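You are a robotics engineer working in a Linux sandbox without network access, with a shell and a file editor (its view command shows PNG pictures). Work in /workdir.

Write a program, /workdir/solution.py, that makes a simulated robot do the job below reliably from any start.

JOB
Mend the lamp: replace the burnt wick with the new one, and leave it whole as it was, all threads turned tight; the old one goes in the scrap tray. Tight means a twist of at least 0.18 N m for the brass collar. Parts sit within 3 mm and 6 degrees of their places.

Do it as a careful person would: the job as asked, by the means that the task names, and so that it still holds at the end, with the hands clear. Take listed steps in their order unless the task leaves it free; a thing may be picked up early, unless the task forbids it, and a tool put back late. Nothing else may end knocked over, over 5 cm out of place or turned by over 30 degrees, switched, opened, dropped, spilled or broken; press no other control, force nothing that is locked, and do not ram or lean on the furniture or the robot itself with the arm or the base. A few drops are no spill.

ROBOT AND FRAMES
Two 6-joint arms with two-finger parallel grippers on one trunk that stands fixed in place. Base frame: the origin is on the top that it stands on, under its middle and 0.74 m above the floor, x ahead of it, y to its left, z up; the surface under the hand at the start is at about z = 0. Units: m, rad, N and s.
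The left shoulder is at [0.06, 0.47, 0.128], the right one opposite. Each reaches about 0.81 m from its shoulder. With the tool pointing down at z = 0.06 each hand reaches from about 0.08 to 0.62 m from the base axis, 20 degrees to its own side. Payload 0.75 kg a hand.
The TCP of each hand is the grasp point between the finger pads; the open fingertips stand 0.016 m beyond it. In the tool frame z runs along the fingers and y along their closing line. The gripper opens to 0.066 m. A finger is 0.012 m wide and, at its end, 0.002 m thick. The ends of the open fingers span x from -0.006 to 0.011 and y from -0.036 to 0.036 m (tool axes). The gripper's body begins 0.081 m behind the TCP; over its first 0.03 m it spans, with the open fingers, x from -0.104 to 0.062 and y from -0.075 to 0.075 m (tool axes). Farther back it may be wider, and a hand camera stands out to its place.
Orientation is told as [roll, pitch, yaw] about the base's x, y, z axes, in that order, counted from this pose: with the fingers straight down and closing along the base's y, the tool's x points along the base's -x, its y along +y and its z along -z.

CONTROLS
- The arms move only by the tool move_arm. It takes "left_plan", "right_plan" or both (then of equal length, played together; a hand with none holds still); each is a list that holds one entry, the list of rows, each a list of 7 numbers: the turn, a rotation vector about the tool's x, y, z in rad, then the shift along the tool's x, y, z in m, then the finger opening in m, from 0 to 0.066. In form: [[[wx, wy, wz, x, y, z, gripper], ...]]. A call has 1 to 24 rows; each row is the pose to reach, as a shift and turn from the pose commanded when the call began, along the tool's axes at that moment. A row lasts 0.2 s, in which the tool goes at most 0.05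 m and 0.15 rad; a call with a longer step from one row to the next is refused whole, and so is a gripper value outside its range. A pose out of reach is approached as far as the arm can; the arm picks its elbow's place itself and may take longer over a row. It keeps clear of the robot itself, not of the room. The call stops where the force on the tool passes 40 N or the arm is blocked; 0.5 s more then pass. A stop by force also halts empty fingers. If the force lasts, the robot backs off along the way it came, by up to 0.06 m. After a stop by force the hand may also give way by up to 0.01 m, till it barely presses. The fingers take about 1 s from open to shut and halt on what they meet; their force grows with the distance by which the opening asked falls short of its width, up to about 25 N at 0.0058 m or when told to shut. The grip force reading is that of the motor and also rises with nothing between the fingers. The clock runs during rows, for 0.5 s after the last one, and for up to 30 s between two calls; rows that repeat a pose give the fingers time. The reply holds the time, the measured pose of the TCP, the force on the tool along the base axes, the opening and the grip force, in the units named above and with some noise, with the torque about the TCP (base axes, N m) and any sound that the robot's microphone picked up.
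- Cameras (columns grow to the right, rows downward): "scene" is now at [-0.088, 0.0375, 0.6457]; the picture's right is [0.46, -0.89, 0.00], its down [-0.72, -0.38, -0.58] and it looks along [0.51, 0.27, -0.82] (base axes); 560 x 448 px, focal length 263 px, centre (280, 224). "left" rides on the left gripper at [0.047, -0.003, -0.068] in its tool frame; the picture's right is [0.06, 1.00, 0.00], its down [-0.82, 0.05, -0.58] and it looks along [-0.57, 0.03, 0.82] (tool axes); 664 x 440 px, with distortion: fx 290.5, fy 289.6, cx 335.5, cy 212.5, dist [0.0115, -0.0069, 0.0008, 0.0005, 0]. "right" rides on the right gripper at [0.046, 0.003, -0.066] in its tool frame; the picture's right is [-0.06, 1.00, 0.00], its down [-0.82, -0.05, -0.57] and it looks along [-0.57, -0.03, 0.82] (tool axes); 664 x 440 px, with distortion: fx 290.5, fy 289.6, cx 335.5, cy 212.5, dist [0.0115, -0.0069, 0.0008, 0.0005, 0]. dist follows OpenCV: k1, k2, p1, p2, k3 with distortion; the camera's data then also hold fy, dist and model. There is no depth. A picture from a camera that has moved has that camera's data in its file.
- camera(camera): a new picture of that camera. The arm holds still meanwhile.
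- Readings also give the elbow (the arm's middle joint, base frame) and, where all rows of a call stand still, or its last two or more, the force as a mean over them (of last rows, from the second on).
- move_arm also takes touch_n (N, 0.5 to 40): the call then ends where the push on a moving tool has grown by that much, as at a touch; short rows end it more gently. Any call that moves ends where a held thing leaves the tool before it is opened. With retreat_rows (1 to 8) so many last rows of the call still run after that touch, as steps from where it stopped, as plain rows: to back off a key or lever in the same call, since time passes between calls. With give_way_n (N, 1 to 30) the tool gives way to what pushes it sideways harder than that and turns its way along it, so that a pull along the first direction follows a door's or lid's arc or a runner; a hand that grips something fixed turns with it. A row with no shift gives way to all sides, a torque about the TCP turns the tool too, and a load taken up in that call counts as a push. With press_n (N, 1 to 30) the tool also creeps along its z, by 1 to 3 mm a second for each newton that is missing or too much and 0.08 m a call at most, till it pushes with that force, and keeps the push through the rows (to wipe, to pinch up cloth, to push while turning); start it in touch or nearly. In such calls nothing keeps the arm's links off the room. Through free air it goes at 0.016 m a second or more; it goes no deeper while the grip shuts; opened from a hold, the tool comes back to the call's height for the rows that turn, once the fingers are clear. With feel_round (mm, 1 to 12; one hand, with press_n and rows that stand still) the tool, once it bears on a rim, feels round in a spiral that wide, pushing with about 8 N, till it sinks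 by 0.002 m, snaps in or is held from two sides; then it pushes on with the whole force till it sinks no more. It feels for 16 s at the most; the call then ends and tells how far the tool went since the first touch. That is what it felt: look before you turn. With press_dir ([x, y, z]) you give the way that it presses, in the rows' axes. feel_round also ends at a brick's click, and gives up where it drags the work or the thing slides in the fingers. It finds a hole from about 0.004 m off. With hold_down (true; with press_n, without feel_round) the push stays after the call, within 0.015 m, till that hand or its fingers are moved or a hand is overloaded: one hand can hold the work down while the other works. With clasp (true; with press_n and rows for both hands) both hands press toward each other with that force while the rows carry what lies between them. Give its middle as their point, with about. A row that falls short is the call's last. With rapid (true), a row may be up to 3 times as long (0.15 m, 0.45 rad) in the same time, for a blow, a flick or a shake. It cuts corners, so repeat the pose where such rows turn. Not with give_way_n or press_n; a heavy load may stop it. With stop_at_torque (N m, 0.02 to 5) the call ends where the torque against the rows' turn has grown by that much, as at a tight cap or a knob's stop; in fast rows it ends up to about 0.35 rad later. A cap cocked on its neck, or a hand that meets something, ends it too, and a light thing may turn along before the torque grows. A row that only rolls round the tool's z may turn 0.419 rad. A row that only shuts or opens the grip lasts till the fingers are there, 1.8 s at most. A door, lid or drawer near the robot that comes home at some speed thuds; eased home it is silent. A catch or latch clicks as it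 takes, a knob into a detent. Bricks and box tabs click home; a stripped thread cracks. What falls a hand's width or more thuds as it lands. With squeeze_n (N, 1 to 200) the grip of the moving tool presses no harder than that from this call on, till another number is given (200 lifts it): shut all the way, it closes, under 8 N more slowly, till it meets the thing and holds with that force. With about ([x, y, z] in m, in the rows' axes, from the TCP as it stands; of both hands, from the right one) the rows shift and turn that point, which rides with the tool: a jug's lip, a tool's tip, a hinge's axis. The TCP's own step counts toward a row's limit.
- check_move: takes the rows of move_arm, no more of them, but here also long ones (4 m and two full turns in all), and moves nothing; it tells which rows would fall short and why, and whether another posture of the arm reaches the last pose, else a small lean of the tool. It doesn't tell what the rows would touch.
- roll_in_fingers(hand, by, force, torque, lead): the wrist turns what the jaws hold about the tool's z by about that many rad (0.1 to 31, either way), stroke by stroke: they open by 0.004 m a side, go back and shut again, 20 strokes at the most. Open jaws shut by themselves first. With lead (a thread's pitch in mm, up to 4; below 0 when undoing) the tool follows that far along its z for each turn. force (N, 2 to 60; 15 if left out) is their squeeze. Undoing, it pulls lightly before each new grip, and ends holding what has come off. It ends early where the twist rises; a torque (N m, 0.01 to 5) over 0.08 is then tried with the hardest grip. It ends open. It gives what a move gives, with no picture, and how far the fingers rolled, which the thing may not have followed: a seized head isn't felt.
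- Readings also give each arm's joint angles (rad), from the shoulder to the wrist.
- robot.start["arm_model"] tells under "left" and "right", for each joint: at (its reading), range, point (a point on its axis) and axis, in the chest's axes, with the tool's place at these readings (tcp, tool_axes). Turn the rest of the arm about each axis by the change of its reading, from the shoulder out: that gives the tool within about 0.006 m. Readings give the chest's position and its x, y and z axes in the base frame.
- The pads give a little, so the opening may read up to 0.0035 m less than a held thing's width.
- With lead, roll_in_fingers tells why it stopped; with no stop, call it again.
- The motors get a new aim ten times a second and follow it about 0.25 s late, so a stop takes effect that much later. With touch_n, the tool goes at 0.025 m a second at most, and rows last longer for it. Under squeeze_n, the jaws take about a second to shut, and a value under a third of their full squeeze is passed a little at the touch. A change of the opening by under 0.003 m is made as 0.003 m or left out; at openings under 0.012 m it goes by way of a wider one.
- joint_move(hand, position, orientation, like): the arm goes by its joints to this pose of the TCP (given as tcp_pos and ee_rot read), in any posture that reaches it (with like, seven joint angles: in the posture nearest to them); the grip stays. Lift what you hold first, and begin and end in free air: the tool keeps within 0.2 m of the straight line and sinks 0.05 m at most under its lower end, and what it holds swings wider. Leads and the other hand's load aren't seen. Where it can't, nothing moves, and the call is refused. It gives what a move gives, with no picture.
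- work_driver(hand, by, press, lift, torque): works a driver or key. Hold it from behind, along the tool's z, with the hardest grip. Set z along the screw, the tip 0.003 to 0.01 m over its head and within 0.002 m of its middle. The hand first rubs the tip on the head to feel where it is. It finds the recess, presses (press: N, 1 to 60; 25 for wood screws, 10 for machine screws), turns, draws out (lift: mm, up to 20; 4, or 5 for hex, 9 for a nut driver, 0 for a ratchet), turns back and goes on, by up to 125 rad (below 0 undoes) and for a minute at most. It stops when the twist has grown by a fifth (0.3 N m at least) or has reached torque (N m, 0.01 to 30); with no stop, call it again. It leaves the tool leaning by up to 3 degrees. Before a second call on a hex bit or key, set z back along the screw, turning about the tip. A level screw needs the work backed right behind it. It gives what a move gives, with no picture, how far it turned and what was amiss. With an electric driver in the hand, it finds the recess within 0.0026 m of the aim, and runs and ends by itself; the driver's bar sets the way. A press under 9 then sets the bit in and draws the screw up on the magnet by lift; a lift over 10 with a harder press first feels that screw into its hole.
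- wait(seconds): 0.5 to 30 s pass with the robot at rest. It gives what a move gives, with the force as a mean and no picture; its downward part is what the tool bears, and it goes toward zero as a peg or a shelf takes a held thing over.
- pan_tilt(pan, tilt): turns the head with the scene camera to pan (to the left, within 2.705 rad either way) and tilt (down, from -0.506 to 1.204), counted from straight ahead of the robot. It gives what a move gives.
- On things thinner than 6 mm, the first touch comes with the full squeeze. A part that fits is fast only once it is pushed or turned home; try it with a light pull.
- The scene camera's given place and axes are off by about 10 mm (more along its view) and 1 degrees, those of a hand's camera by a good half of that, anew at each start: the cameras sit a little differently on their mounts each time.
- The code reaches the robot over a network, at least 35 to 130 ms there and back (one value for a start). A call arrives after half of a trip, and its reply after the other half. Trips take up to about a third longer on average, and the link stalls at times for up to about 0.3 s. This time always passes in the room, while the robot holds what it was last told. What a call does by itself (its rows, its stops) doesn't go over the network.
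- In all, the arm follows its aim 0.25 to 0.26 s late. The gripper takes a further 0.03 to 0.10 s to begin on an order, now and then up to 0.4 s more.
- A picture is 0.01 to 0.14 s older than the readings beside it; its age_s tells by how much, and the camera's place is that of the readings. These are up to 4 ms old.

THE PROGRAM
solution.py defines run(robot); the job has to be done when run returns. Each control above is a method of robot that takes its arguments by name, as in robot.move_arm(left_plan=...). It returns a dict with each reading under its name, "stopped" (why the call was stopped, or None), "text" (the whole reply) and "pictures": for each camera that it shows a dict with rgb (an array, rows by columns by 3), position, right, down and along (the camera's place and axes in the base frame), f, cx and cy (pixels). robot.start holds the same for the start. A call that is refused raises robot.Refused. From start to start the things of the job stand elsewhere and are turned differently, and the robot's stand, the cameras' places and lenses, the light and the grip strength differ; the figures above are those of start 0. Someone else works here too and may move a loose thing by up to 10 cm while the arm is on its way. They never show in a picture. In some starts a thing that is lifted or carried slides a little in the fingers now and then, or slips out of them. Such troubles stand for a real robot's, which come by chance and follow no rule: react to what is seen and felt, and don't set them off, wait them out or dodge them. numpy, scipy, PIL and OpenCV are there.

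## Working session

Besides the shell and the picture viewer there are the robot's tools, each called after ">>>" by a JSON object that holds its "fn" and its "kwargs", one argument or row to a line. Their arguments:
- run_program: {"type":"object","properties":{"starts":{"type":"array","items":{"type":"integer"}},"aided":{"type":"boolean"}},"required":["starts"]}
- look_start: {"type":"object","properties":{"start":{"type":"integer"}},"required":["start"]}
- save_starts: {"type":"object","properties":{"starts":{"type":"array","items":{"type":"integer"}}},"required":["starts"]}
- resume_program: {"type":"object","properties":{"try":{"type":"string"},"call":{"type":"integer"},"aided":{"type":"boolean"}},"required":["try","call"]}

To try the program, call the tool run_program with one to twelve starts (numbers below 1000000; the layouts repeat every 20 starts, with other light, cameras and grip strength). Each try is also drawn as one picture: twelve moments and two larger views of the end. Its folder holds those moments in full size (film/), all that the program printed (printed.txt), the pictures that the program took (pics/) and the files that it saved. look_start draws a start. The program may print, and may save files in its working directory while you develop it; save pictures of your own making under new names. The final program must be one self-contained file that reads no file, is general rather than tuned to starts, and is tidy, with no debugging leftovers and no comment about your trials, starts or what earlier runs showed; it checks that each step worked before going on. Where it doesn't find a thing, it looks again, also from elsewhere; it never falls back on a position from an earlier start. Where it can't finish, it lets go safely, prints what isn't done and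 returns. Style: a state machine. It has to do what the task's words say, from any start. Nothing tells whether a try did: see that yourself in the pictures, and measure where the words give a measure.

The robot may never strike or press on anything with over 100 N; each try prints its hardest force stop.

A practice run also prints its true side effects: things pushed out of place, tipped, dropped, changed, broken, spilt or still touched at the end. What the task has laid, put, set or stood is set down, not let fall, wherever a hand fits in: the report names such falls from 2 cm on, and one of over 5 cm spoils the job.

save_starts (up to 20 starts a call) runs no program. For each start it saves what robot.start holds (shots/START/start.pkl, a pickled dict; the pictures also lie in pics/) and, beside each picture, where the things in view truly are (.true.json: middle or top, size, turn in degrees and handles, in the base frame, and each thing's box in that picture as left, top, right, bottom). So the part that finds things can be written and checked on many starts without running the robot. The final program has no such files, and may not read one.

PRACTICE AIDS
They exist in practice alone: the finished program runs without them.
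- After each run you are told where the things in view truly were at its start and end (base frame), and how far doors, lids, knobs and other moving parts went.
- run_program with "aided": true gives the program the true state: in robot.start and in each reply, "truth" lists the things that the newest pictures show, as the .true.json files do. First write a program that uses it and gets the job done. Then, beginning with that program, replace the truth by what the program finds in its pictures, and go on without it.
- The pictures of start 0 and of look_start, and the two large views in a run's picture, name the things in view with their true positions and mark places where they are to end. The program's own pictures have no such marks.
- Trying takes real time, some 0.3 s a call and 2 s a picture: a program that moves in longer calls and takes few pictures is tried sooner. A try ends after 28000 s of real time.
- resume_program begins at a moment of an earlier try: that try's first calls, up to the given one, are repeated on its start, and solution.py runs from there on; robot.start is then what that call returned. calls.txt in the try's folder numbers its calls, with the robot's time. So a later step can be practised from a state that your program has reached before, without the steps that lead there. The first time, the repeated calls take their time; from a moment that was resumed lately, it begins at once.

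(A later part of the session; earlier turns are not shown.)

```bash
cd /workdir && wc -l src/*.py && cat src/e_job.py
```

```text
  457 src/a_vision.py
   54 src/b_shapes.py
   56 src/c_kin.py
  231 src/d_hand.py
  852 src/e_job.py
 1650 total
from d_hand import *


# --------------------------------------------------------------------- job

class Part:
    """A part of the lamp. Its foot is at seat when it is fitted, and begins to go in at entry.
    Where it is width wide, it is held from above at hold over its foot, or from the side at
    flank. Fallen, it lies at one of the tilts; let go within slack of upright, it stands."""

    def __init__(self, name, shape, seat, entry, hold, flank, width, opening, squeeze, tilts, slack):
        self.name, self.shape, self.seat, self.entry = name, shape, seat, entry
        self.hold, self.flank, self.width, self.opening, self.squeeze = hold, flank, width, opening, squeeze
        self.tilts, self.slack = np.radians(tilts), np.radians(slack)
        self.model, self.fallen = Stack((shape, 0)), Stack((shape.all_round(), 0))
        self.across = 0.0 if shape is COLLAR else 0.0025  # where along the tool's x its axis lies

    def fills(self, gap):
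        return -0.007 < gap - self.width < 0.004

    def bottom(self, pose):
        return pose(self.shape.hull)[:, 2].min()

    def middle(self, pose):
        return pose(UP * self.shape.height / 2)

    def rests(self):
        """The poses in which it can rest on the table, with its middle over the origin."""
        count = int(12 + 200 * self.shape.height)
        poses = [Pose(turn(UP * yaw) @ turn([0, tilt, 0])) for tilt in (0, *self.tilts)
                 for yaw in np.linspace(0, 2 * np.pi, count if 0 < tilt < 3 else 1, endpoint=False)]
        return [pose.shifted(-self.middle(pose) * FLAT - UP * self.bottom(pose)) for pose in poses]


BURNT = Part("burnt wick", OLD_WICK, 0.072, 0.100, 0.052, 0.049, 0.015, 0.040, 200, [74, 106], 0)
FRESH = Part("new wick", NEW_WICK, 0.072, 0.100, 0.052, 0.049, 0.015, 0.040, 200, [74, 106], 0)
RING = Part("brass collar", COLLAR, 0.091, 0.127, 0.020, 0.021, 0.056, OPEN, 200, [71, 94, 180], 25)
CAP = Part("flame cone", CONE, 0.107, 0.130, 0.032, 0.014, 0.035, 0.050, 200, [90, 122, 180], 20)
GLASS = Part("glass chimney", CHIMNEY, 0.107, 0.122, 0.110, 0.112, 0.037, OPEN, 18, [97], 0)
WHOLE = [FRESH, RING, CAP, GLASS]

PITCH = 0.002
THREAD = 0.006      # how far the collar rises until it is free
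STROKE = 2.6        # the wrist turns between this and its opposite
TIGHT = 0.28        # the twist to be read, well over the 0.18 N m asked
SLIDE = 0.028       # how far a part may slide down in the fingers
SLANT = 0.3         # a part held more aslant than this has to be stood up and taken anew
LEAN = 0.6          # how far the hand can lean next to the table
EDGE = 0.385        # beyond this the table is left to the leaflet
TRAY_FLOOR = 0.004
SPINS = np.linspace(-2.4, 2.4, 13)
TABLE = np.array([0.25, 0.05, 0.0])
RESTS = {"left": np.array([0.24, 0.46, 0.28]), "right": np.array([0.28, -0.44, 0.28])}
FLAT = np.array([1.0, 1.0, 0.0])


def gripper_points(gap):
    """Points that fill the gripper, its camera and the wrist, in the tool's axes."""
    boxes = [np.mgrid[-0.104:0.07:13j, -0.075:0.075:11j, -0.11:-0.08:2j],
             np.mgrid[0.03:0.068:3j, -0.025:0.025:3j, -0.08:-0.055:2j],
             np.mgrid[-0.05:0.05:4j, -0.05:0.05:4j, -0.23:-0.14:3j]]
    blades = [np.linspace(a, b, 4) for block in finger_blocks(gap) for a, b in zip(block, block[3:])]
    return np.vstack([box.reshape(3, -1).T for box in boxes] + blades)


def outline(hand):
    """Points that fill the gripper and what it holds, in the tool's axes."""
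    points = gripper_points(max(hand.gap, hand.opening))
    return np.r_[points, hand.held(hand.part.shape.hull)] if hand.part else points


def standing(pose, height):
    """An upright pose that shares with the given one its point at that height."""
    return Pose(p=pose(UP * height) - UP * height)


def erect(pose):
    return pose.axis[2] > 0.95


def apart(a, b):
    return np.linalg.norm((a - b)[:2])


def best_fit(fits):
    return max(fits, key=lambda fit: fit.merit)


class Mender:
    """The job as a state machine: each state is a method that gives the next one."""

    def __init__(self, robot):
        self.robot = robot
        self.left, self.right = self.hands = Hand(robot, "left"), Hand(robot, "right")
        self.lamp = self.tray = self.scene = None
        self.fitted = [BURNT, RING, CAP, GLASS]  # the parts in the lamp, from the bottom up
        self.rise = 0.0                          # how far the top one sits over its seat
        self.loose = {}                          # the poses of the parts on the table or in the tray
        self.last = {}                           # where each missing part was last known to be
        self.tight = self.askew = self.regrip = False
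        self.troubles, self.lost, self.steps = [], set(), 0

    # ---- what stands where

    def seat(self, part):
        return part.seat + self.rise * (part in self.fitted[-1:])

    def top(self):
        return max([BASE.height] + [self.seat(part) + part.shape.height for part in self.fitted])

    def missing(self):
        known = [*self.fitted, *self.loose, self.left.part, self.right.part]
        return [part for part in [BURNT] + WHOLE if part not in known]

    def scrapped(self):
        return BURNT in self.loose and apart(BURNT.middle(self.loose[BURNT]), self.tray) < 0.035

    def wanted(self):
        """The part that is to be taken from the table next."""
        for part, pose in self.loose.items():
            if not (self.scrapped() if part is BURNT else erect(pose)):
                return part
        return None if BURNT in self.fitted or self.fitted == WHOLE else WHOLE[len(self.fitted)]

    def obstacles(self, but=None):
        """Upright cylinders: place, radius and height."""
        things = [(np.zeros(3), 0.06, 0.05), (self.tray, 0.09, 0.025)]
        things += [(self.lamp, 0.066, 0.015), (self.lamp, 0.051, 0.1)]
        things += [(self.lamp, part.shape.radius, self.seat(part) + part.shape.height) for part in self.fitted]
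        for part, pose in self.loose.items():
            if part is not but:
                top = pose(part.shape.hull)[:, 2].max()
                things += [(pose(UP * z), part.shape.radius, top) for z in np.linspace(0, part.shape.height, 4)]
        return [thing for thing in things if thing[0] is not None]

    def clearance(self, points, but=None, edge=EDGE):
        """How near the points come to the things, the robot or the leaflet's side of the table."""
        least = min((edge + 0.5 * points[:, 2] - points[:, 0]).min(), np.hypot(*points.T[:2]).min() - 0.03)
        bases = [(hand.chain.shoulder, 0.07, 0.3) for hand in self.hands]
        for place, radius, top in self.obstacles(but) + bases:
            least = min(least, np.maximum(np.hypot(*(points - place).T[:2]) - radius, points[:, 2] - top).min())
        return least

    def floor(self, pose, points, margin):
        """The least height of the TCP at which the points pass over all within margin of them."""
        points = pose(points) - UP * pose.p[2]
        height = max([0.034] + [part.shape.height for part in self.missing()]) - points[:, 2].min()
        for place, radius, top in self.obstacles():
            near = np.hypot(*(points - place).T[:2]) < radius + margin
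            height = max(height, top - points[near, 2].min(initial=1))
        return height + 0.015

    def route(self, hand, goal):
        """Poses from over the hand to over the goal, above all that stands between. The wrist leans only low down."""
        here, points = hand.pose, outline(hand)
        first, last = hand.spin_of(here), hand.spin_of(goal)
        ends = [turn_of(hand.upright(pose.p, spin).R.T @ pose.R) for pose, spin in ((here, first), (goal, last))]
        count = int(max(apart(here.p, goal.p) / 0.028, (abs(last - first) + 0.3) / 0.11)) + 2
        shares, leans = np.linspace(0, 1, count), np.linspace(*ends, count)
        if max(np.linalg.norm(ends, axis=1)) > 0.15 and (abs(last - first) > 0.3 or count > 5):
            shares = np.r_[np.zeros(4), shares, np.ones(4)]
            leans = np.r_[np.linspace(ends[0], 0, 4), np.zeros((count, 3)), np.linspace(0, ends[1], 4)]
        way = [hand.upright(here.p + share * (goal.p - here.p), first + share * (last - first)) @ Pose(turn(lean))
               for share, lean in zip(shares, leans)]
        cruise = max(self.floor(pose, points, 0.04) for pose in way) + SLIDE * bool(hand.part)
        wishes = [min(max(cruise * (np.linalg.norm(lean) < 0.15), pose.p[2]), hand.ceiling(pose.p))
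                  for pose, lean in zip(way, leans)]
        return [pose.shifted(UP * (max(self.floor(pose, points, 0.025), wish) - pose.p[2]))
                for pose, wish in zip(way, wishes)]

    def grasp_pose(self, hand, part, pose, spin, lean=0.0):
        """Where the tool takes a part: from above if that stands, else across its axis."""
        if erect(pose):
            return hand.upright(pose(UP * part.hold), spin) @ Pose(p=[-part.across, 0, 0])
        tool = hand.upright(pose(UP * part.flank), spin)
        if pose.axis[2] > -0.95:
            square = np.cross(UP, pose.axis)
            tool = tool.turned(swing(tool.R[:, 1], square * np.sign(square @ tool.R[:, 1])), tool.p)
        tool = tool @ Pose(turn([0, lean, 0])) @ Pose(p=[-0.002, 0, -0.007])
        short = part.bottom(pose) + 0.003 - tool(finger_blocks(OPEN)[0])[:, 2].min()
        return tool @ Pose(p=-UP * max(short, 0) / np.cos(lean))

    def best_grasp(self, hand, part, pose):
        """The spin and lean that leave most room round a part on the table. A fallen part
        is best taken from the side of its top, so that it can be stood up."""
        choices, points = [], gripper_points(part.opening)
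        edge = max(EDGE, pose(part.shape.hull)[:, 0].max())
        for spin, lean in product(np.linspace(-2.8, 2.8, 15), [0] if erect(pose) else np.linspace(-0.4, LEAN, 6)):
            tool = self.grasp_pose(hand, part, pose, spin, lean)
            room = self.clearance(tool(points), part, edge)
            merit = min(room, 0.025) + 2 * min(room - 0.01, 0) - 0.004 * abs(spin)
            if not erect(pose):
                x, _, z = pose.axis @ tool.R
                merit -= 0.1 * abs(lean if part is BURNT else np.arctan2(abs(x), -z) - LEAN) + 0.02 * (x > 0)
            if tool(points)[:, 2].min() > part.bottom(pose) + 0.002:
                choices.append((merit, hand.spin_of(tool), lean))
        for _, spin, lean in sorted(choices, reverse=True):
            if erect(pose) or hand.reaches(pose(UP * part.flank), spin, lean, 0.06):
                return spin, lean
        raise Trouble(f"the {part.name} lies out of reach")

    def placing(self, hand, place, spin=0.0, tilt=0.0):
        """The tool's pose that rests the held part at a place, at that tilt from upright."""
        R = hand.upright(place, spin).R
        R = swing(R @ hand.held.axis, UP) @ R @ turn([0, -tilt * np.sign(hand.held.axis[0]), 0])
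        rest = Pose(R) @ hand.held
        return Pose(R, place - hand.part.middle(rest) * FLAT - UP * hand.part.bottom(rest))

    def best_placing(self, hand, places):
        """Place, spin and tilt at which to set the held part down: upright if the hand
        can lean that far, else lying where it can be taken better."""
        part, slant, points = hand.part, hand.slant, gripper_points(hand.part.opening)
        side = np.sign(hand.held.axis[0])
        tilts = [0] if slant < SLANT else [slant] if part is BURNT else [0, part.slack / 2, part.slack, *part.tilts[:2]]
        for tilt in dict.fromkeys(tilts):
            choices = []
            for (rank, place), spin in product(enumerate(places[:1] if slant < SLANT else places), SPINS):
                tool = self.placing(hand, place, spin, tilt)
                gripper = tool(points)
                if tilt > 1 and part is not BURNT:
                    retake = self.grasp_pose(hand, part, tool @ hand.held, spin + np.pi * (side > 0), LEAN)
                    gripper = np.r_[gripper, retake(points)]
                room = self.clearance(gripper, part)
                if tilt == tilts[-1] or room > 0.012 and tool(points)[:, 2].min() > 0.004:
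                    cost = 0.004 * abs(spin) + 0.0001 * rank + 0.2 * max(hand.radius(place) - 0.42, 0)
                    choices.append((min(room, 0.025) - cost, rank, spin, tool))
            for _, rank, spin, tool in sorted(choices, key=lambda choice: -choice[0]):
                if slant < SLANT or hand.reaches(tool.p, spin, (slant - tilt) * side):
                    return places[rank], spin, tilt
        raise Trouble(f"there is no way to set the {part.name} down")

    def within_reach(self, hand, place):
        """Whether a hand works well there, with its forearm clear of the head's mast."""
        arm, mast = (place - hand.chain.shoulder)[:2], -hand.chain.shoulder[:2]
        share = np.clip(mast @ arm / (arm @ arm), 0, 1)
        return 0.17 < np.linalg.norm(arm) < 0.54 and np.linalg.norm(mast - share * arm) > 0.12

    def vantage(self, hand, place, height=0.27):
        """A pose from which the hand's camera looks down on a place."""
        away = unit((place - hand.chain.shoulder) * FLAT)
        at = hand.chain.shoulder * FLAT + away * np.clip(hand.radius(place) - 0.015, 0.17, 0.51)
        at[0] = min(at[0], 0.325 + 0.35 * height)
        floor = self.floor(hand.upright(at), outline(hand), 0.025)
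        return hand.upright(at + UP * max(min(height, hand.ceiling(at)), floor))

    def on_table(self, place):
        """Whether a place is short of the leaflet, or showed bare table to the head."""
        _, table, shown = plan_view(self.scene, self.scene.pose, self.lamp - [0.1, 0, 0], 0.2, 0.0)
        colour = plan_view(self.scene, self.scene.pose, place, 0.03, 0.0)[1] - np.median(table[shown], 0)
        bare = (np.abs(colour[..., 0] + 8) < 13) & (np.linalg.norm(colour[..., 1:], axis=2) < 7)
        return -0.14 < place[0] < 0.4 or 0 < place[0] < 0.52 and bare.mean() > 0.5

    def free_places(self, part, hands):
        """Bare places near the lamp with room for the part and for the hands round it, the best
        first. A leaning hand takes more room, so for that they are spread farther."""
        places, colour, shown = plan_view(self.scene, self.scene.pose, TABLE + [0, 0.1, 0], 0.5, 0.0)
        tint = np.linalg.norm(colour[..., 1:] - np.median(colour[shown], 0)[1:], axis=2)
        taken = places[shown & (cv2.blur(tint, (3, 3)) > 14)]
        taken = taken[np.linalg.norm(taken - self.lamp, axis=1) > 0.12]
        grid = np.arange(0.12, 0.33, 0.02), self.lamp[1] + np.arange(-0.14, 0.26, 0.02)
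        if any(hand.part and hand.slant > SLANT for hand in hands):
            grid = np.arange(0.0, 0.37, 0.03), np.arange(-0.09, 0.62, 0.03)
        choices, points = [], gripper_points(part.opening)
        for x, y in product(*grid):
            spot = Pose(p=[x, y, 0])
< truncated lines 273-511 >
...ght -= 0.0015 if height < 0.004 or hand.bearing > 2 else 0.003
            hand.move(goal.shifted(UP * height), step=0.005, free=False)
            above = hand.pose.p[2] - goal.p[2]
            if hand.bearing > 3.5 and above - height > 0.0005 or above - height > 0.005:
                return above
        raise Trouble(f"nothing bears the {hand.part.name}")

    def let_go(self, hand):
        """Ease off, open the fingers and rise clear of the part."""
        part, pose = hand.part, hand.pose
        top = (pose @ hand.held)(part.shape.hull)[:, 2].max()
        hand.relax()
        hand.open(part.opening)
        hand.move(pose.shifted(UP * (top + 0.035 - pose.p[2])), step=0.01)
        hand.opening = OPEN

    def set_down(self, hand, places):
        """Rest the held part at one of the places, and see that it stands."""
        part = hand.part
        place, spin, tilt = self.best_placing(hand, places)
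        self.travel(hand, self.placing(hand, place + UP * 0.04, spin, tilt))
        self.see_load(hand)
        if not self.regrip:
            hand.move(self.placing(hand, place + UP * (0.009 if hand.slant < SLANT else 0.018), spin, tilt), step=0.008)
        self.lower(hand, self.placing(hand, place, spin, tilt), 0.025)
        pose = hand.pose @ hand.held
        self.loose[part] = standing(pose, part.hold) if tilt <= part.slack + 0.1 else pose
        self.let_go(hand)
        self.see_loose(hand, part)

    def draw_out(self, part):
        hand = self.left
        self.fitted.remove(part)
        self.rise, self.askew = 0.0, False
        clear = self.lamp[2] + self.top() + 0.015
        hand.move(hand.pose.shifted(UP * (clear - (hand.pose @ hand.held).p[2])), step=0.008)

    def line_up(self, height, spin, nudge):
        """Bring the held part's foot onto the lamp's axis, but for nudge, at that height."""
        hand = self.left
        for _ in range(4):
            self.see_lamp(self.see_load(hand))
            if self.regrip:
                raise Trouble(f"the {hand.part.name} does not sit well in the fingers")
            foot = (hand.pose @ hand.held).p
            if apart(foot, self.lamp + nudge) < 0.0012:
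                break
            level = max(height, foot[2] - self.lamp[2] - 0.004)
            hand.settle(self.placing(hand, self.lamp + nudge + UP * level, spin), 0.0008)
        hand.move(self.placing(hand, self.lamp + nudge + UP * height, spin), step=0.005)

    def wind_up(self, spin):
        """Roll the open fingers round the collar to the start of a stroke, centre them and grip."""
        hand = self.left
        hand.roll(spin)
        for _ in range(3):
            goal = self.grasp_pose(hand, RING, standing(self.examine(RING), RING.hold), spin)
            miss = twist(hand.pose, goal)
            if np.linalg.norm(miss[:2]) < 0.0012 and abs(miss[2]) < 0.0025:
                break
            if np.linalg.norm(miss[:3]) > 0.012:
                raise Trouble("the lamp has moved")
            hand.settle(goal, 0.0008)
        hand.shut(RING)

    def twist_felt(self):
        """The twist that the left hand gives in the tightening sense, as a mean at rest."""
        self.left.send([self.left.command] * 3)
        return self.left.torque[2]

    def loosen(self):
        """Turn the gripped collar a little, pressing the lamp down until it stays behind."""
        hand = self.left
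        for depth in (0.002, 0.005, 0.008):
            hand.press(depth)
            hand.roll(hand.spin + 0.15, 0.04)
            if self.twist_felt() > -0.2:
                hand.relax()
                return
        raise Trouble("the lamp turns with its collar")

    def pull_up(self, idle):
        """Turn the seated collar in small steps, pressing the lamp down, until it takes the twist."""
        hand = self.left
        hand.press(0.003)
        for _ in range(12):
            hand.send([hand.command @ Pose(turn(UP * 0.015))])
            if self.twist_felt() - idle > TIGHT:
                return True
        return False

    def back_off(self, hand):
        """Release what is gripped but not carried, and rise clear of all things."""
        if hand.part is None and hand.opening == 0 and hand.gap > 0.006:
            hand.open(min(hand.gap + 0.02, OPEN))
        rise = self.floor(hand.pose, outline(hand), 0.025) - hand.pose.p[2]
        if rise > 0:
            hand.move(hand.pose.shifted(UP * rise), step=0.01)
        if hand.part is None:
            hand.opening = OPEN

    # ---- states

    def decide(self):
        part, self.steps = self.left.part, self.steps + 1
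        if self.steps > 80:
            return self.give_up
        if self.lamp is None or self.tray is None:
            return self.survey
        if self.right.part:
            return self.pass_on
        if part is BURNT:
            return self.scrap
        if part:
            ready = part is self.wanted() and not self.regrip and self.left.slant < SLANT
            return self.fit if ready else self.park
        if self.missing():
            return self.seek
        if self.askew or BURNT in self.fitted and not self.wanted():
            return self.unscrew if self.fitted[-1] is RING else self.lift_off
        if self.fitted == WHOLE[:2] and not self.tight:
            return self.tighten
        return self.pick_up if self.wanted() else self.finish

    def survey(self):
        """Find the lamp, the tray and the new wick from the head."""
        for hand in self.hands[::-1]:
            if abs(hand.pose.p[1]) < 0.28:
                hand.move(hand.upright([*RESTS[hand.side][:2], hand.pose.p[2]]))
        model = Stack((BASE, 0), *[(COLLAR, RING.seat)] * (RING in self.fitted))
        for picture in self.overviews():
            if self.lamp is None:
                fits = search(picture, picture.pose, model, [Pose()], TABLE, 0.33)
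                if fits and fits[0].merit > 0.46:
                    self.lamp, self.scene = (picture.pose @ fits[0].pose).p * FLAT, picture
            if self.tray is None:
                self.tray = find_red(picture, picture.pose, TABLE + [0, 0.2, 0], 0.4)
            if self.lamp is not None and self.tray is not None:
                break
        else:
            raise Trouble("the lamp or the scrap tray is not in sight")
        if FRESH in self.missing():
            for fit in search(self.scene, self.scene.pose, FRESH.model, [Pose()], TABLE, 0.33):
                place = (self.scene.pose @ fit.pose).p * FLAT
                if fit.merit > 0.35 and apart(place, self.lamp) > 0.07:
                    self.loose.setdefault(FRESH, Pose(p=place))
        return self.decide

    def seek(self):
        """Find a missing part: in the lamp if it was lost there, else on the table."""
        part = self.missing()[0]
        level = 0 if part is BURNT else WHOLE.index(part)
        if part in self.last and level == len(self.fitted) and apart(self.last[part], self.lamp) < 0.1:
            self.stand_aside(self.right)
            self.fitted.append(part)
            self.travel(self.left, self.left.upright(self.lamp + UP * (self.top() + 0.035)))
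            try:
                self.check_seat(part)
                return self.decide
            except Trouble:
                self.fitted.remove(part)
        checked, best = [], (None, 0.0)
        for lead in self.leads(part):
            for pose, _ in self.recognise(part, lead, 0.27, 0.2):
                place = part.middle(pose)
                if best[1] < 0.5 and all(apart(place, other) > 0.03 for other in checked):
                    checked.append(place)
                    best = max(best, self.confirm(part, pose), key=lambda found: found[1])
            if best[1] >= 0.5:
                break
        pose = best[0]
        if pose is None:
            raise Trouble(f"the {part.name} is nowhere to be seen", part, self.lamp)
        self.loose[part] = standing(pose, part.hold) if angle(pose.axis, UP) < 0.1 else pose
        return self.decide

    def lift_off(self):
        part = self.fitted[-1]
        self.stand_aside(self.right)
        self.grasp(self.left, part)
        self.draw_out(part)
        return self.decide

    def unscrew(self):
        hand = self.left
        self.stand_aside(self.right)
        self.reach_for(hand, RING)
        for _ in range(7):
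            self.wind_up(-STROKE)
            if self.rise < 0.001:
                self.loosen()
            hand.roll(STROKE, 0.25)
            self.examine(RING)
            if self.rise > THREAD - 0.0008:
                start = hand.pose
                hand.move(start.shifted(UP * 0.004), step=0.002, free=False)
                pose = self.examine(RING)
                if self.rise > THREAD + 0.0018:
                    self.take_hold(hand, RING, pose)
                    self.draw_out(RING)
                    hand.roll(0.0, 0.25)
                    return self.decide
                hand.move(start, free=False)
            hand.open()
        raise Trouble("the collar does not come off")

    def park(self):
        self.set_down(self.left, self.free_places(self.left.part, [self.left]))
        return self.decide

    def scrap(self):
        hand = self.left
        self.travel(hand, self.vantage(hand, self.tray))
        tray = find_red(self.see_load(hand), hand.camera, self.tray, 0.22)
        if tray is None:
            raise Trouble("the scrap tray is not where it was", "tray")
        self.tray = tray
        self.set_down(hand, [tray + UP * TRAY_FLOOR])
        return self.decide

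    def pick_up(self):
        part = self.wanted()
        hand = self.hand_for(self.loose[part].p)
        try:
            self.grasp(hand, part)
        except Trouble as trouble:
            raise Trouble(str(trouble), part, part.middle(self.loose[part])) from trouble
        del self.loose[part]
        hand.move(hand.pose.shifted(UP * 0.025), step=0.008)
        return self.decide

    def pass_on(self):
        self.set_down(self.right, self.free_places(self.right.part, self.hands))
        self.stand_aside(self.right)
        return self.decide

    def fit(self):
        hand, part = self.left, self.left.part
        spin, seat = STROKE * (part is RING), part.seat + THREAD * (part is RING)
        room = hand.ceiling(self.lamp) - hand.held.p[2] - self.top()
        self.travel(hand, self.placing(hand, self.lamp + UP * (self.top() + np.clip(room, 0.016, 0.008 + SLIDE)), spin))
        self.line_up(self.top() + 0.006, spin, np.zeros(3))
        for nudge in 0.0015 * np.array([[0, 0, 0], [0, 0, 0], [1, 0, 0], [-1, 0, 0], [0, 1, 0], [0, -1, 0]]):
            self.line_up(part.entry + 0.004, spin, nudge)
            above = self.lower(hand, self.placing(hand, self.lamp + nudge + UP * seat, spin), 0.008)
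            if above < 0.0025:
                break
            hand.move(hand.pose.shifted(UP * max(part.entry + 0.008 - seat - above, 0.005)), step=0.005)
        else:
            self.regrip = True
            raise Trouble(f"the {part.name} does not go in")
        self.fitted.append(part)
        self.rise = seat - part.seat
        if part is RING:
            self.tight = False
            hand.relax()
            hand.open()
        else:
            self.let_go(hand)
            self.check_seat(part)
        return self.decide

    def tighten(self):
        hand = self.left
        if np.linalg.norm(hand.pose.p - self.lamp - UP * (self.seat(RING) + RING.hold)) > 0.008:
            self.stand_aside(self.right)
            self.reach_for(hand, RING)
        for _ in range(8):
            self.wind_up(STROKE)
            hand.press(0.0025)
            idle = self.twist_felt()
            slack = 2 * np.pi * (self.rise - 0.0008) / PITCH
            running = slack < 0.5 or hand.roll(max(hand.spin - slack, -STROKE), 0.25, stop_at_torque=0.2)
            while running and hand.spin > 0.1 - STROKE:
                running = hand.roll(-STROKE, 0.05, stop_at_torque=0.18)
            firm = not running and self.pull_up(idle)
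            hand.open()
            if firm:
                self.examine(RING)
                self.tight = self.rise < 0.001
            if self.tight:
                hand.roll(0.0)
                hand.move(hand.pose.shifted(UP * 0.05), step=0.01)
                return self.decide
        self.askew = True
        raise Trouble("the collar does not come tight")

    def finish(self):
        self.stand_aside(self.right)
        self.travel(self.left, self.vantage(self.left, self.tray))
        self.see_loose(self.left, BURNT)
        if not self.scrapped():
            return self.decide
        print("The lamp is whole again with its new wick, and the burnt one is in the scrap tray.")
        return None

    def recover(self, trouble):
        """The state that follows a trouble."""
        self.troubles.append(str(trouble))
        thing = getattr(trouble, "thing", None)
        self.last[thing] = getattr(trouble, "place", None)
        self.loose.pop(thing, None)
        self.lost.add(thing)
        hopeless = self.troubles.count(str(trouble)) > 4 or len(self.troubles) > 20
        return self.give_up if hopeless else self.retreat

    def retreat(self):
        """Rise clear, then forget what has to be found anew."""
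        for hand in self.hands:
            self.back_off(hand)
        if self.fitted and self.fitted[-1] in self.lost:
            self.fitted.pop()
            self.rise, self.askew = 0.0, False
        if self.lost & {"lamp", "tray"}:
            for hand in self.hands:
                self.stand_aside(hand)
            self.lamp = None if "lamp" in self.lost else self.lamp
            self.tray = None if "tray" in self.lost else self.tray
        self.lost.clear()
        return self.decide

    def give_up(self):
        def put_away(hand):
            if hand.part and self.lamp is not None:
                self.set_down(hand, self.free_places(hand.part, [hand]))

        for hand, step in product(self.hands, (self.back_off, put_away, put_away, Hand.open, self.stand_aside)):
            try:
                step(hand)
            except (Trouble, self.robot.Refused) as trouble:
                print("Trouble:", trouble)
        mounted = self.fitted if BURNT not in self.fitted else []
        undone = {"the burnt wick is not in the scrap tray": self.tray is None or not self.scrapped(),
                  **{f"the {part.name} has not been fitted": part not in mounted for part in WHOLE},
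                  "the collar has not been tightened": not self.tight,
                  "the top part sits askew": self.askew}
        print("Not done:", "; ".join(what for what, holds in undone.items() if holds) or "the last check")
        return None


def run(robot):
    job = Mender(robot)
    state = job.survey
    while state:
        try:
            state = state()
        except (Trouble, robot.Refused) as trouble:
            print("Trouble:", trouble)
            state = job.recover(trouble)
```

```bash
cd /workdir && cat src/d_hand.py
```

```text
from c_kin import *


OPEN = 0.066
STIFFNESS = np.array([125.0, 160.0])  # of shoulder and elbow, N m per rad


class Trouble(Exception):
    """A step did not go as it should. Thing is what has to be looked for anew, starting at place."""

    def __init__(self, message, thing=None, place=None):
        super().__init__(message)
        self.thing, self.place = thing, place


class Hand:
    """One arm with its gripper and camera. Poses are true ones, as far as the
    arm's joint offsets are known from what its camera has seen."""

    def __init__(self, robot, side):
        self.robot, self.side = robot, side
        self.chain = Chain(robot.start, side)
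        self.offsets = np.zeros(6)
        self.sightings, self.era = [], 0
        self.take(robot.start)
        self.command = self.chain.forward(self.angles - self.friction(self.read)[0])[0]
        self.doubt = np.full(6, 0.01 ** 2)  # variance of each joint's command
        self.opening = self.gap
        self.fingers = self.mount = None  # the tool in the camera's axes: as first seen, and as refitted
        self.part = None                  # what the hand holds
        self.grip = self.load = None      # its pose in the camera's axes: as it was taken, and as last seen

    def take(self, reply):
        self.reply = reply
        self.read = tool_pose(reply, self.side)
        self.gap = reply[self.side + "_finger_gap"]
        self.force = np.array(reply[self.side + "_ft_force"])
        self.torque = np.array(reply[self.side + "_wrist_torque"])
        angles = np.array(reply[self.side + "_joint angles"])[self.chain.used]
        solved = self.chain.solve(self.read, angles)
        self.angles = angles if solved is None else solved

    @property
    def pose(self):
        return self.chain.forward(self.angles + self.offsets)[0]

    @property
    def camera(self):
        return self.pose @ self.mount.inv

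    @property
    def held(self):
        """The held part's pose in the tool's axes."""
        return self.mount.inv @ self.load

    @property
    def slant(self):
        """How far the held part's axis is from the tool's."""
        return angle(self.held.axis, -UP)

    @property
    def spin(self):
        return self.angles[5]

    @property
    def bearing(self):
        """The upward push on the tool that the friction of shoulder and elbow does not explain."""
        _, J, joints = self.chain.forward(self.angles)
        levers = np.cross(J[3:, 1:3].T, joints[4] - joints[1:3])
        friction = STIFFNESS * self.friction(self.read)[1][1:3]
        return ((levers @ self.force + friction) / np.minimum(levers[:, 2], -0.1)).max()

    def upright(self, at, spin=0.0):
        """The tool pointing down at a point, facing away from the shoulder but for spin."""
        away = np.asarray(at) - self.chain.shoulder
        return Pose(turn(UP * (np.arctan2(away[1], away[0]) + spin)) @ TOOL_DOWN, at)

    def spin_of(self, pose):
        facing = self.upright(pose.p).R[:, 1]
        return np.arctan2(np.cross(facing, pose.R[:, 1])[2], facing @ pose.R[:, 1])

    def radius(self, place):
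        return np.linalg.norm((place - self.chain.shoulder)[:2])

    def ceiling(self, place):
        """How high the tool gets there, pointing down, with the elbow still bent."""
        return np.sqrt(max(0.6 ** 2 - self.radius(place) ** 2, 0)) - 0.07

    def reaches(self, place, spin, lean, back=0.0):
        """Whether the tool can lean that far over a place, go down to it and draw back,
        with wrist and elbow bent and all joints well within their stops."""
        rise = UP * np.clip(self.ceiling(place) - place[2], 0, 0.09)
        way = [self.upright(place + rise, spin * share) for share in np.linspace(0, 1, 6)]
        way += [way[-1] @ Pose(turn([0, lean * share, 0])) for share in np.linspace(0.2, 1, 5)]
        way += [way[-1].shifted(-rise) @ Pose(p=-UP * by) for by in (0, back)]
        angles = np.r_[self.angles[:2], 1, 0, 1, 0]
        for pose in way:
            angles = self.chain.solve(pose, angles)
            if angles is None or min(angles[2], angles[4]) < 0.35:
                return False
            if np.abs(angles[:, None] - self.chain.limits).min() < 0.12:
                return False
        return True

    def friction(self, pose):
        """How far each joint sags behind its command, and how far it may stick to either side."""
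        reach = self.radius(pose.p)
        return (np.array([0, 0.042 * reach - 0.0035, 0.007, 0, 0, 0]),
                np.array([0.003, 0.0228 * reach + 0.0022, 0.008, 0.0025, 0.004, 0.003]))

    def move(self, *goals, step=0.03, free=True, **options):
        """Go along straight lines through the goals, each joint's command leading by its
        friction. What is missed in free air is made up for in later moves."""
        here, start = self.pose, self.angles + self.offsets
        angles, reached, heading, commands = start, start, np.zeros(6), []
        for goal in goals:
            whole = twist(here, goal)
            count = max(1, int(np.ceil(max(np.linalg.norm(whole[:3]) / step, np.linalg.norm(whole[3:]) / 0.12))))
            for k in range(1, count + 1):
                pose = twisted(here, whole * k / count)
                angles = self.chain.solve(pose, angles, 0.012)
                if angles is None:
                    raise Trouble(f"a pose is out of the {self.side} arm's reach")
                heading = np.where(np.abs(angles - reached) > 0.001, np.sign(angles - reached), heading)
                reached = np.where((angles - reached) * heading > 0, angles, reached)
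                sag, play = self.friction(pose)
                aim = reached - self.offsets - sag + play * heading
                commands.append(self.chain.forward(aim)[0])
            here = goal
        self.follow(commands, **options)
        if free:
            surprise = self.angles + self.offsets - reached
            LOG(self, surprise, heading, reached - start, len(commands))  # DEV
            self.doubt += 0.0005 ** 2 + min(0.006 * np.linalg.norm((reached - start)[:5]), 0.004) ** 2
            self.doubt += np.maximum(np.abs(surprise) - 0.005, 0) ** 2
            gain = self.doubt / (self.doubt + 0.002 ** 2) * ((heading != 0) | (np.abs(surprise) > 0.005))
            self.doubt *= 1 - gain
            self.command = self.chain.forward(aim + gain * surprise)[0]

    def relax(self):
        """Stay in place with no joint pushing."""
        self.move(self.pose, free=False)

    def press(self, depth):
        self.move(self.pose.shifted(-UP * depth), free=False)

    def follow(self, commands, **options):
        poses, last = [], self.command
        for command in commands:
            whole = twist(last, command)
            count = max(1, int(np.ceil(max(np.linalg.norm(whole[:3]) / 0.048, np.linalg.norm(whole[3:]) / 0.145))))
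            poses += [twisted(last, whole * k / count) for k in range(1, count + 1)]
            last = command
        for first in range(0, len(poses), 24):
            if not self.send(poses[first:first + 24], **options):
                raise Trouble(f"the {self.side} arm stopped: {self.reply['stopped']}")

    def send(self, commands, **options):
        """One call. Tells whether it ran to its end."""
        start, steps = self.pose, [self.command.inv @ command for command in commands]
        rows = [np.r_[turn_of(step.R), step.p, self.opening].round(7).tolist() for step in steps]
        self.take(self.robot.move_arm(**{self.side + "_plan": [rows]}, **options))
        self.command = commands[-1]
        if self.reply["stopped"]:
            self.command, self.doubt = self.read, np.full(6, 0.006 ** 2)
        if self.part and not self.part.fills(self.gap):
            part, self.part = self.part, None
            raise Trouble(f"the {part.name} slipped out of the fingers", part, (start.p + self.pose.p) / 2)
        return not self.reply["stopped"]

    def settle(self, goal, within=0.001, step=0.02):
        """Go to a pose and correct until the readings show it."""
        for _ in range(4):
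            self.move(goal, step=step)
            miss = twist(self.pose, goal)
            if max(np.linalg.norm(miss[:2]), abs(miss[2]) / 2, np.linalg.norm(miss[3:5]) / 10) < within:
                break

    def roll(self, spin, step=0.4, **options):
        """Turn the last joint alone toward that reading, for one call."""
        by = np.clip(spin - self.spin, -24 * step, 24 * step)
        count = max(1, int(np.ceil(abs(by) / step - 1e-6)))
        return self.send([self.command @ Pose(turn(-UP * by * k / count)) for k in range(1, count + 1)], **options)

    def open(self, gap=OPEN):
        self.part, self.opening = None, gap
        self.send([self.command])

    def shut(self, part):
        self.relax()
        self.opening = 0.0
        self.era += 1
        self.send([self.command], squeeze_n=part.squeeze)
        if not part.fills(self.gap):
            raise Trouble(f"the fingers missed the {part.name}", part, self.pose.p)

    def look(self):
        picture = Picture(self.robot.camera(camera=self.side)["pictures"][self.side])
        if self.mount is None:
            fit = find_fingers(picture, picture.pose.inv @ self.read, self.gap)
            if fit.support < 0.6:
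                raise Trouble("the hand's camera does not show the fingers")
            self.fingers = self.mount = fit.pose
        for block in finger_blocks(self.gap):
            picture.cover(self.fingers(block))
        picture.slot = self.fingers, self.gap
        return picture

    def calibrate(self, name, seen, tilt_error):
        """Refit the joint offsets and the camera's mount to all the things that were
        seen upright on the table. Within one era a thing has not moved."""
        tool, J, _ = self.chain.forward(self.angles)
        thing = tool @ self.fingers.inv @ seen
        point = thing(UP * 0.06)
        turns = np.r_[J[3:].T, tool.R.T[:2], np.zeros((2, 3))]
        shifts = np.r_[J[:3].T, np.zeros((2, 3)), tool.R.T[:2]] + np.cross(turns, point - tool.p)
        self.sightings.append(((name, self.era), self.angles[:5], np.c_[shifts, np.cross(turns, thing.axis)[:, :2]].T,
                               np.r_[UP * 0.06 - point, -thing.axis[:2]], tilt_error))
        names = sorted({sighting[0] for sighting in self.sightings})
        spreads = np.array([0.01, 0.02, 0.03, 0.06, 0.06, 0.03, 0.008, 0.008, 0.0005, 0.0005])
        rows = [np.c_[np.diag(1 / spreads), np.zeros((10, 2 * len(names) + 1))]]
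        for name, angles, slopes, misses, tilt_error in self.sightings:
            places = np.zeros((5, 2 * len(names)))
            places[[0, 1], 2 * names.index(name) + np.arange(2)] = -1
            errors = np.r_[0.001, 0.001, 0.0015, tilt_error, tilt_error]
            errors *= 1 + 2 * np.linalg.norm(angles - self.angles[:5])
            rows.append(np.c_[slopes, places, misses] / errors[:, None])
        rows = np.vstack(rows)
        x = np.linalg.lstsq(rows[:, :-1], rows[:, -1], rcond=None)[0]
        self.offsets = x[:6]
        self.mount = self.fingers @ Pose(turn([*x[6:8], 0]), [*x[8:10], 0]).inv
```

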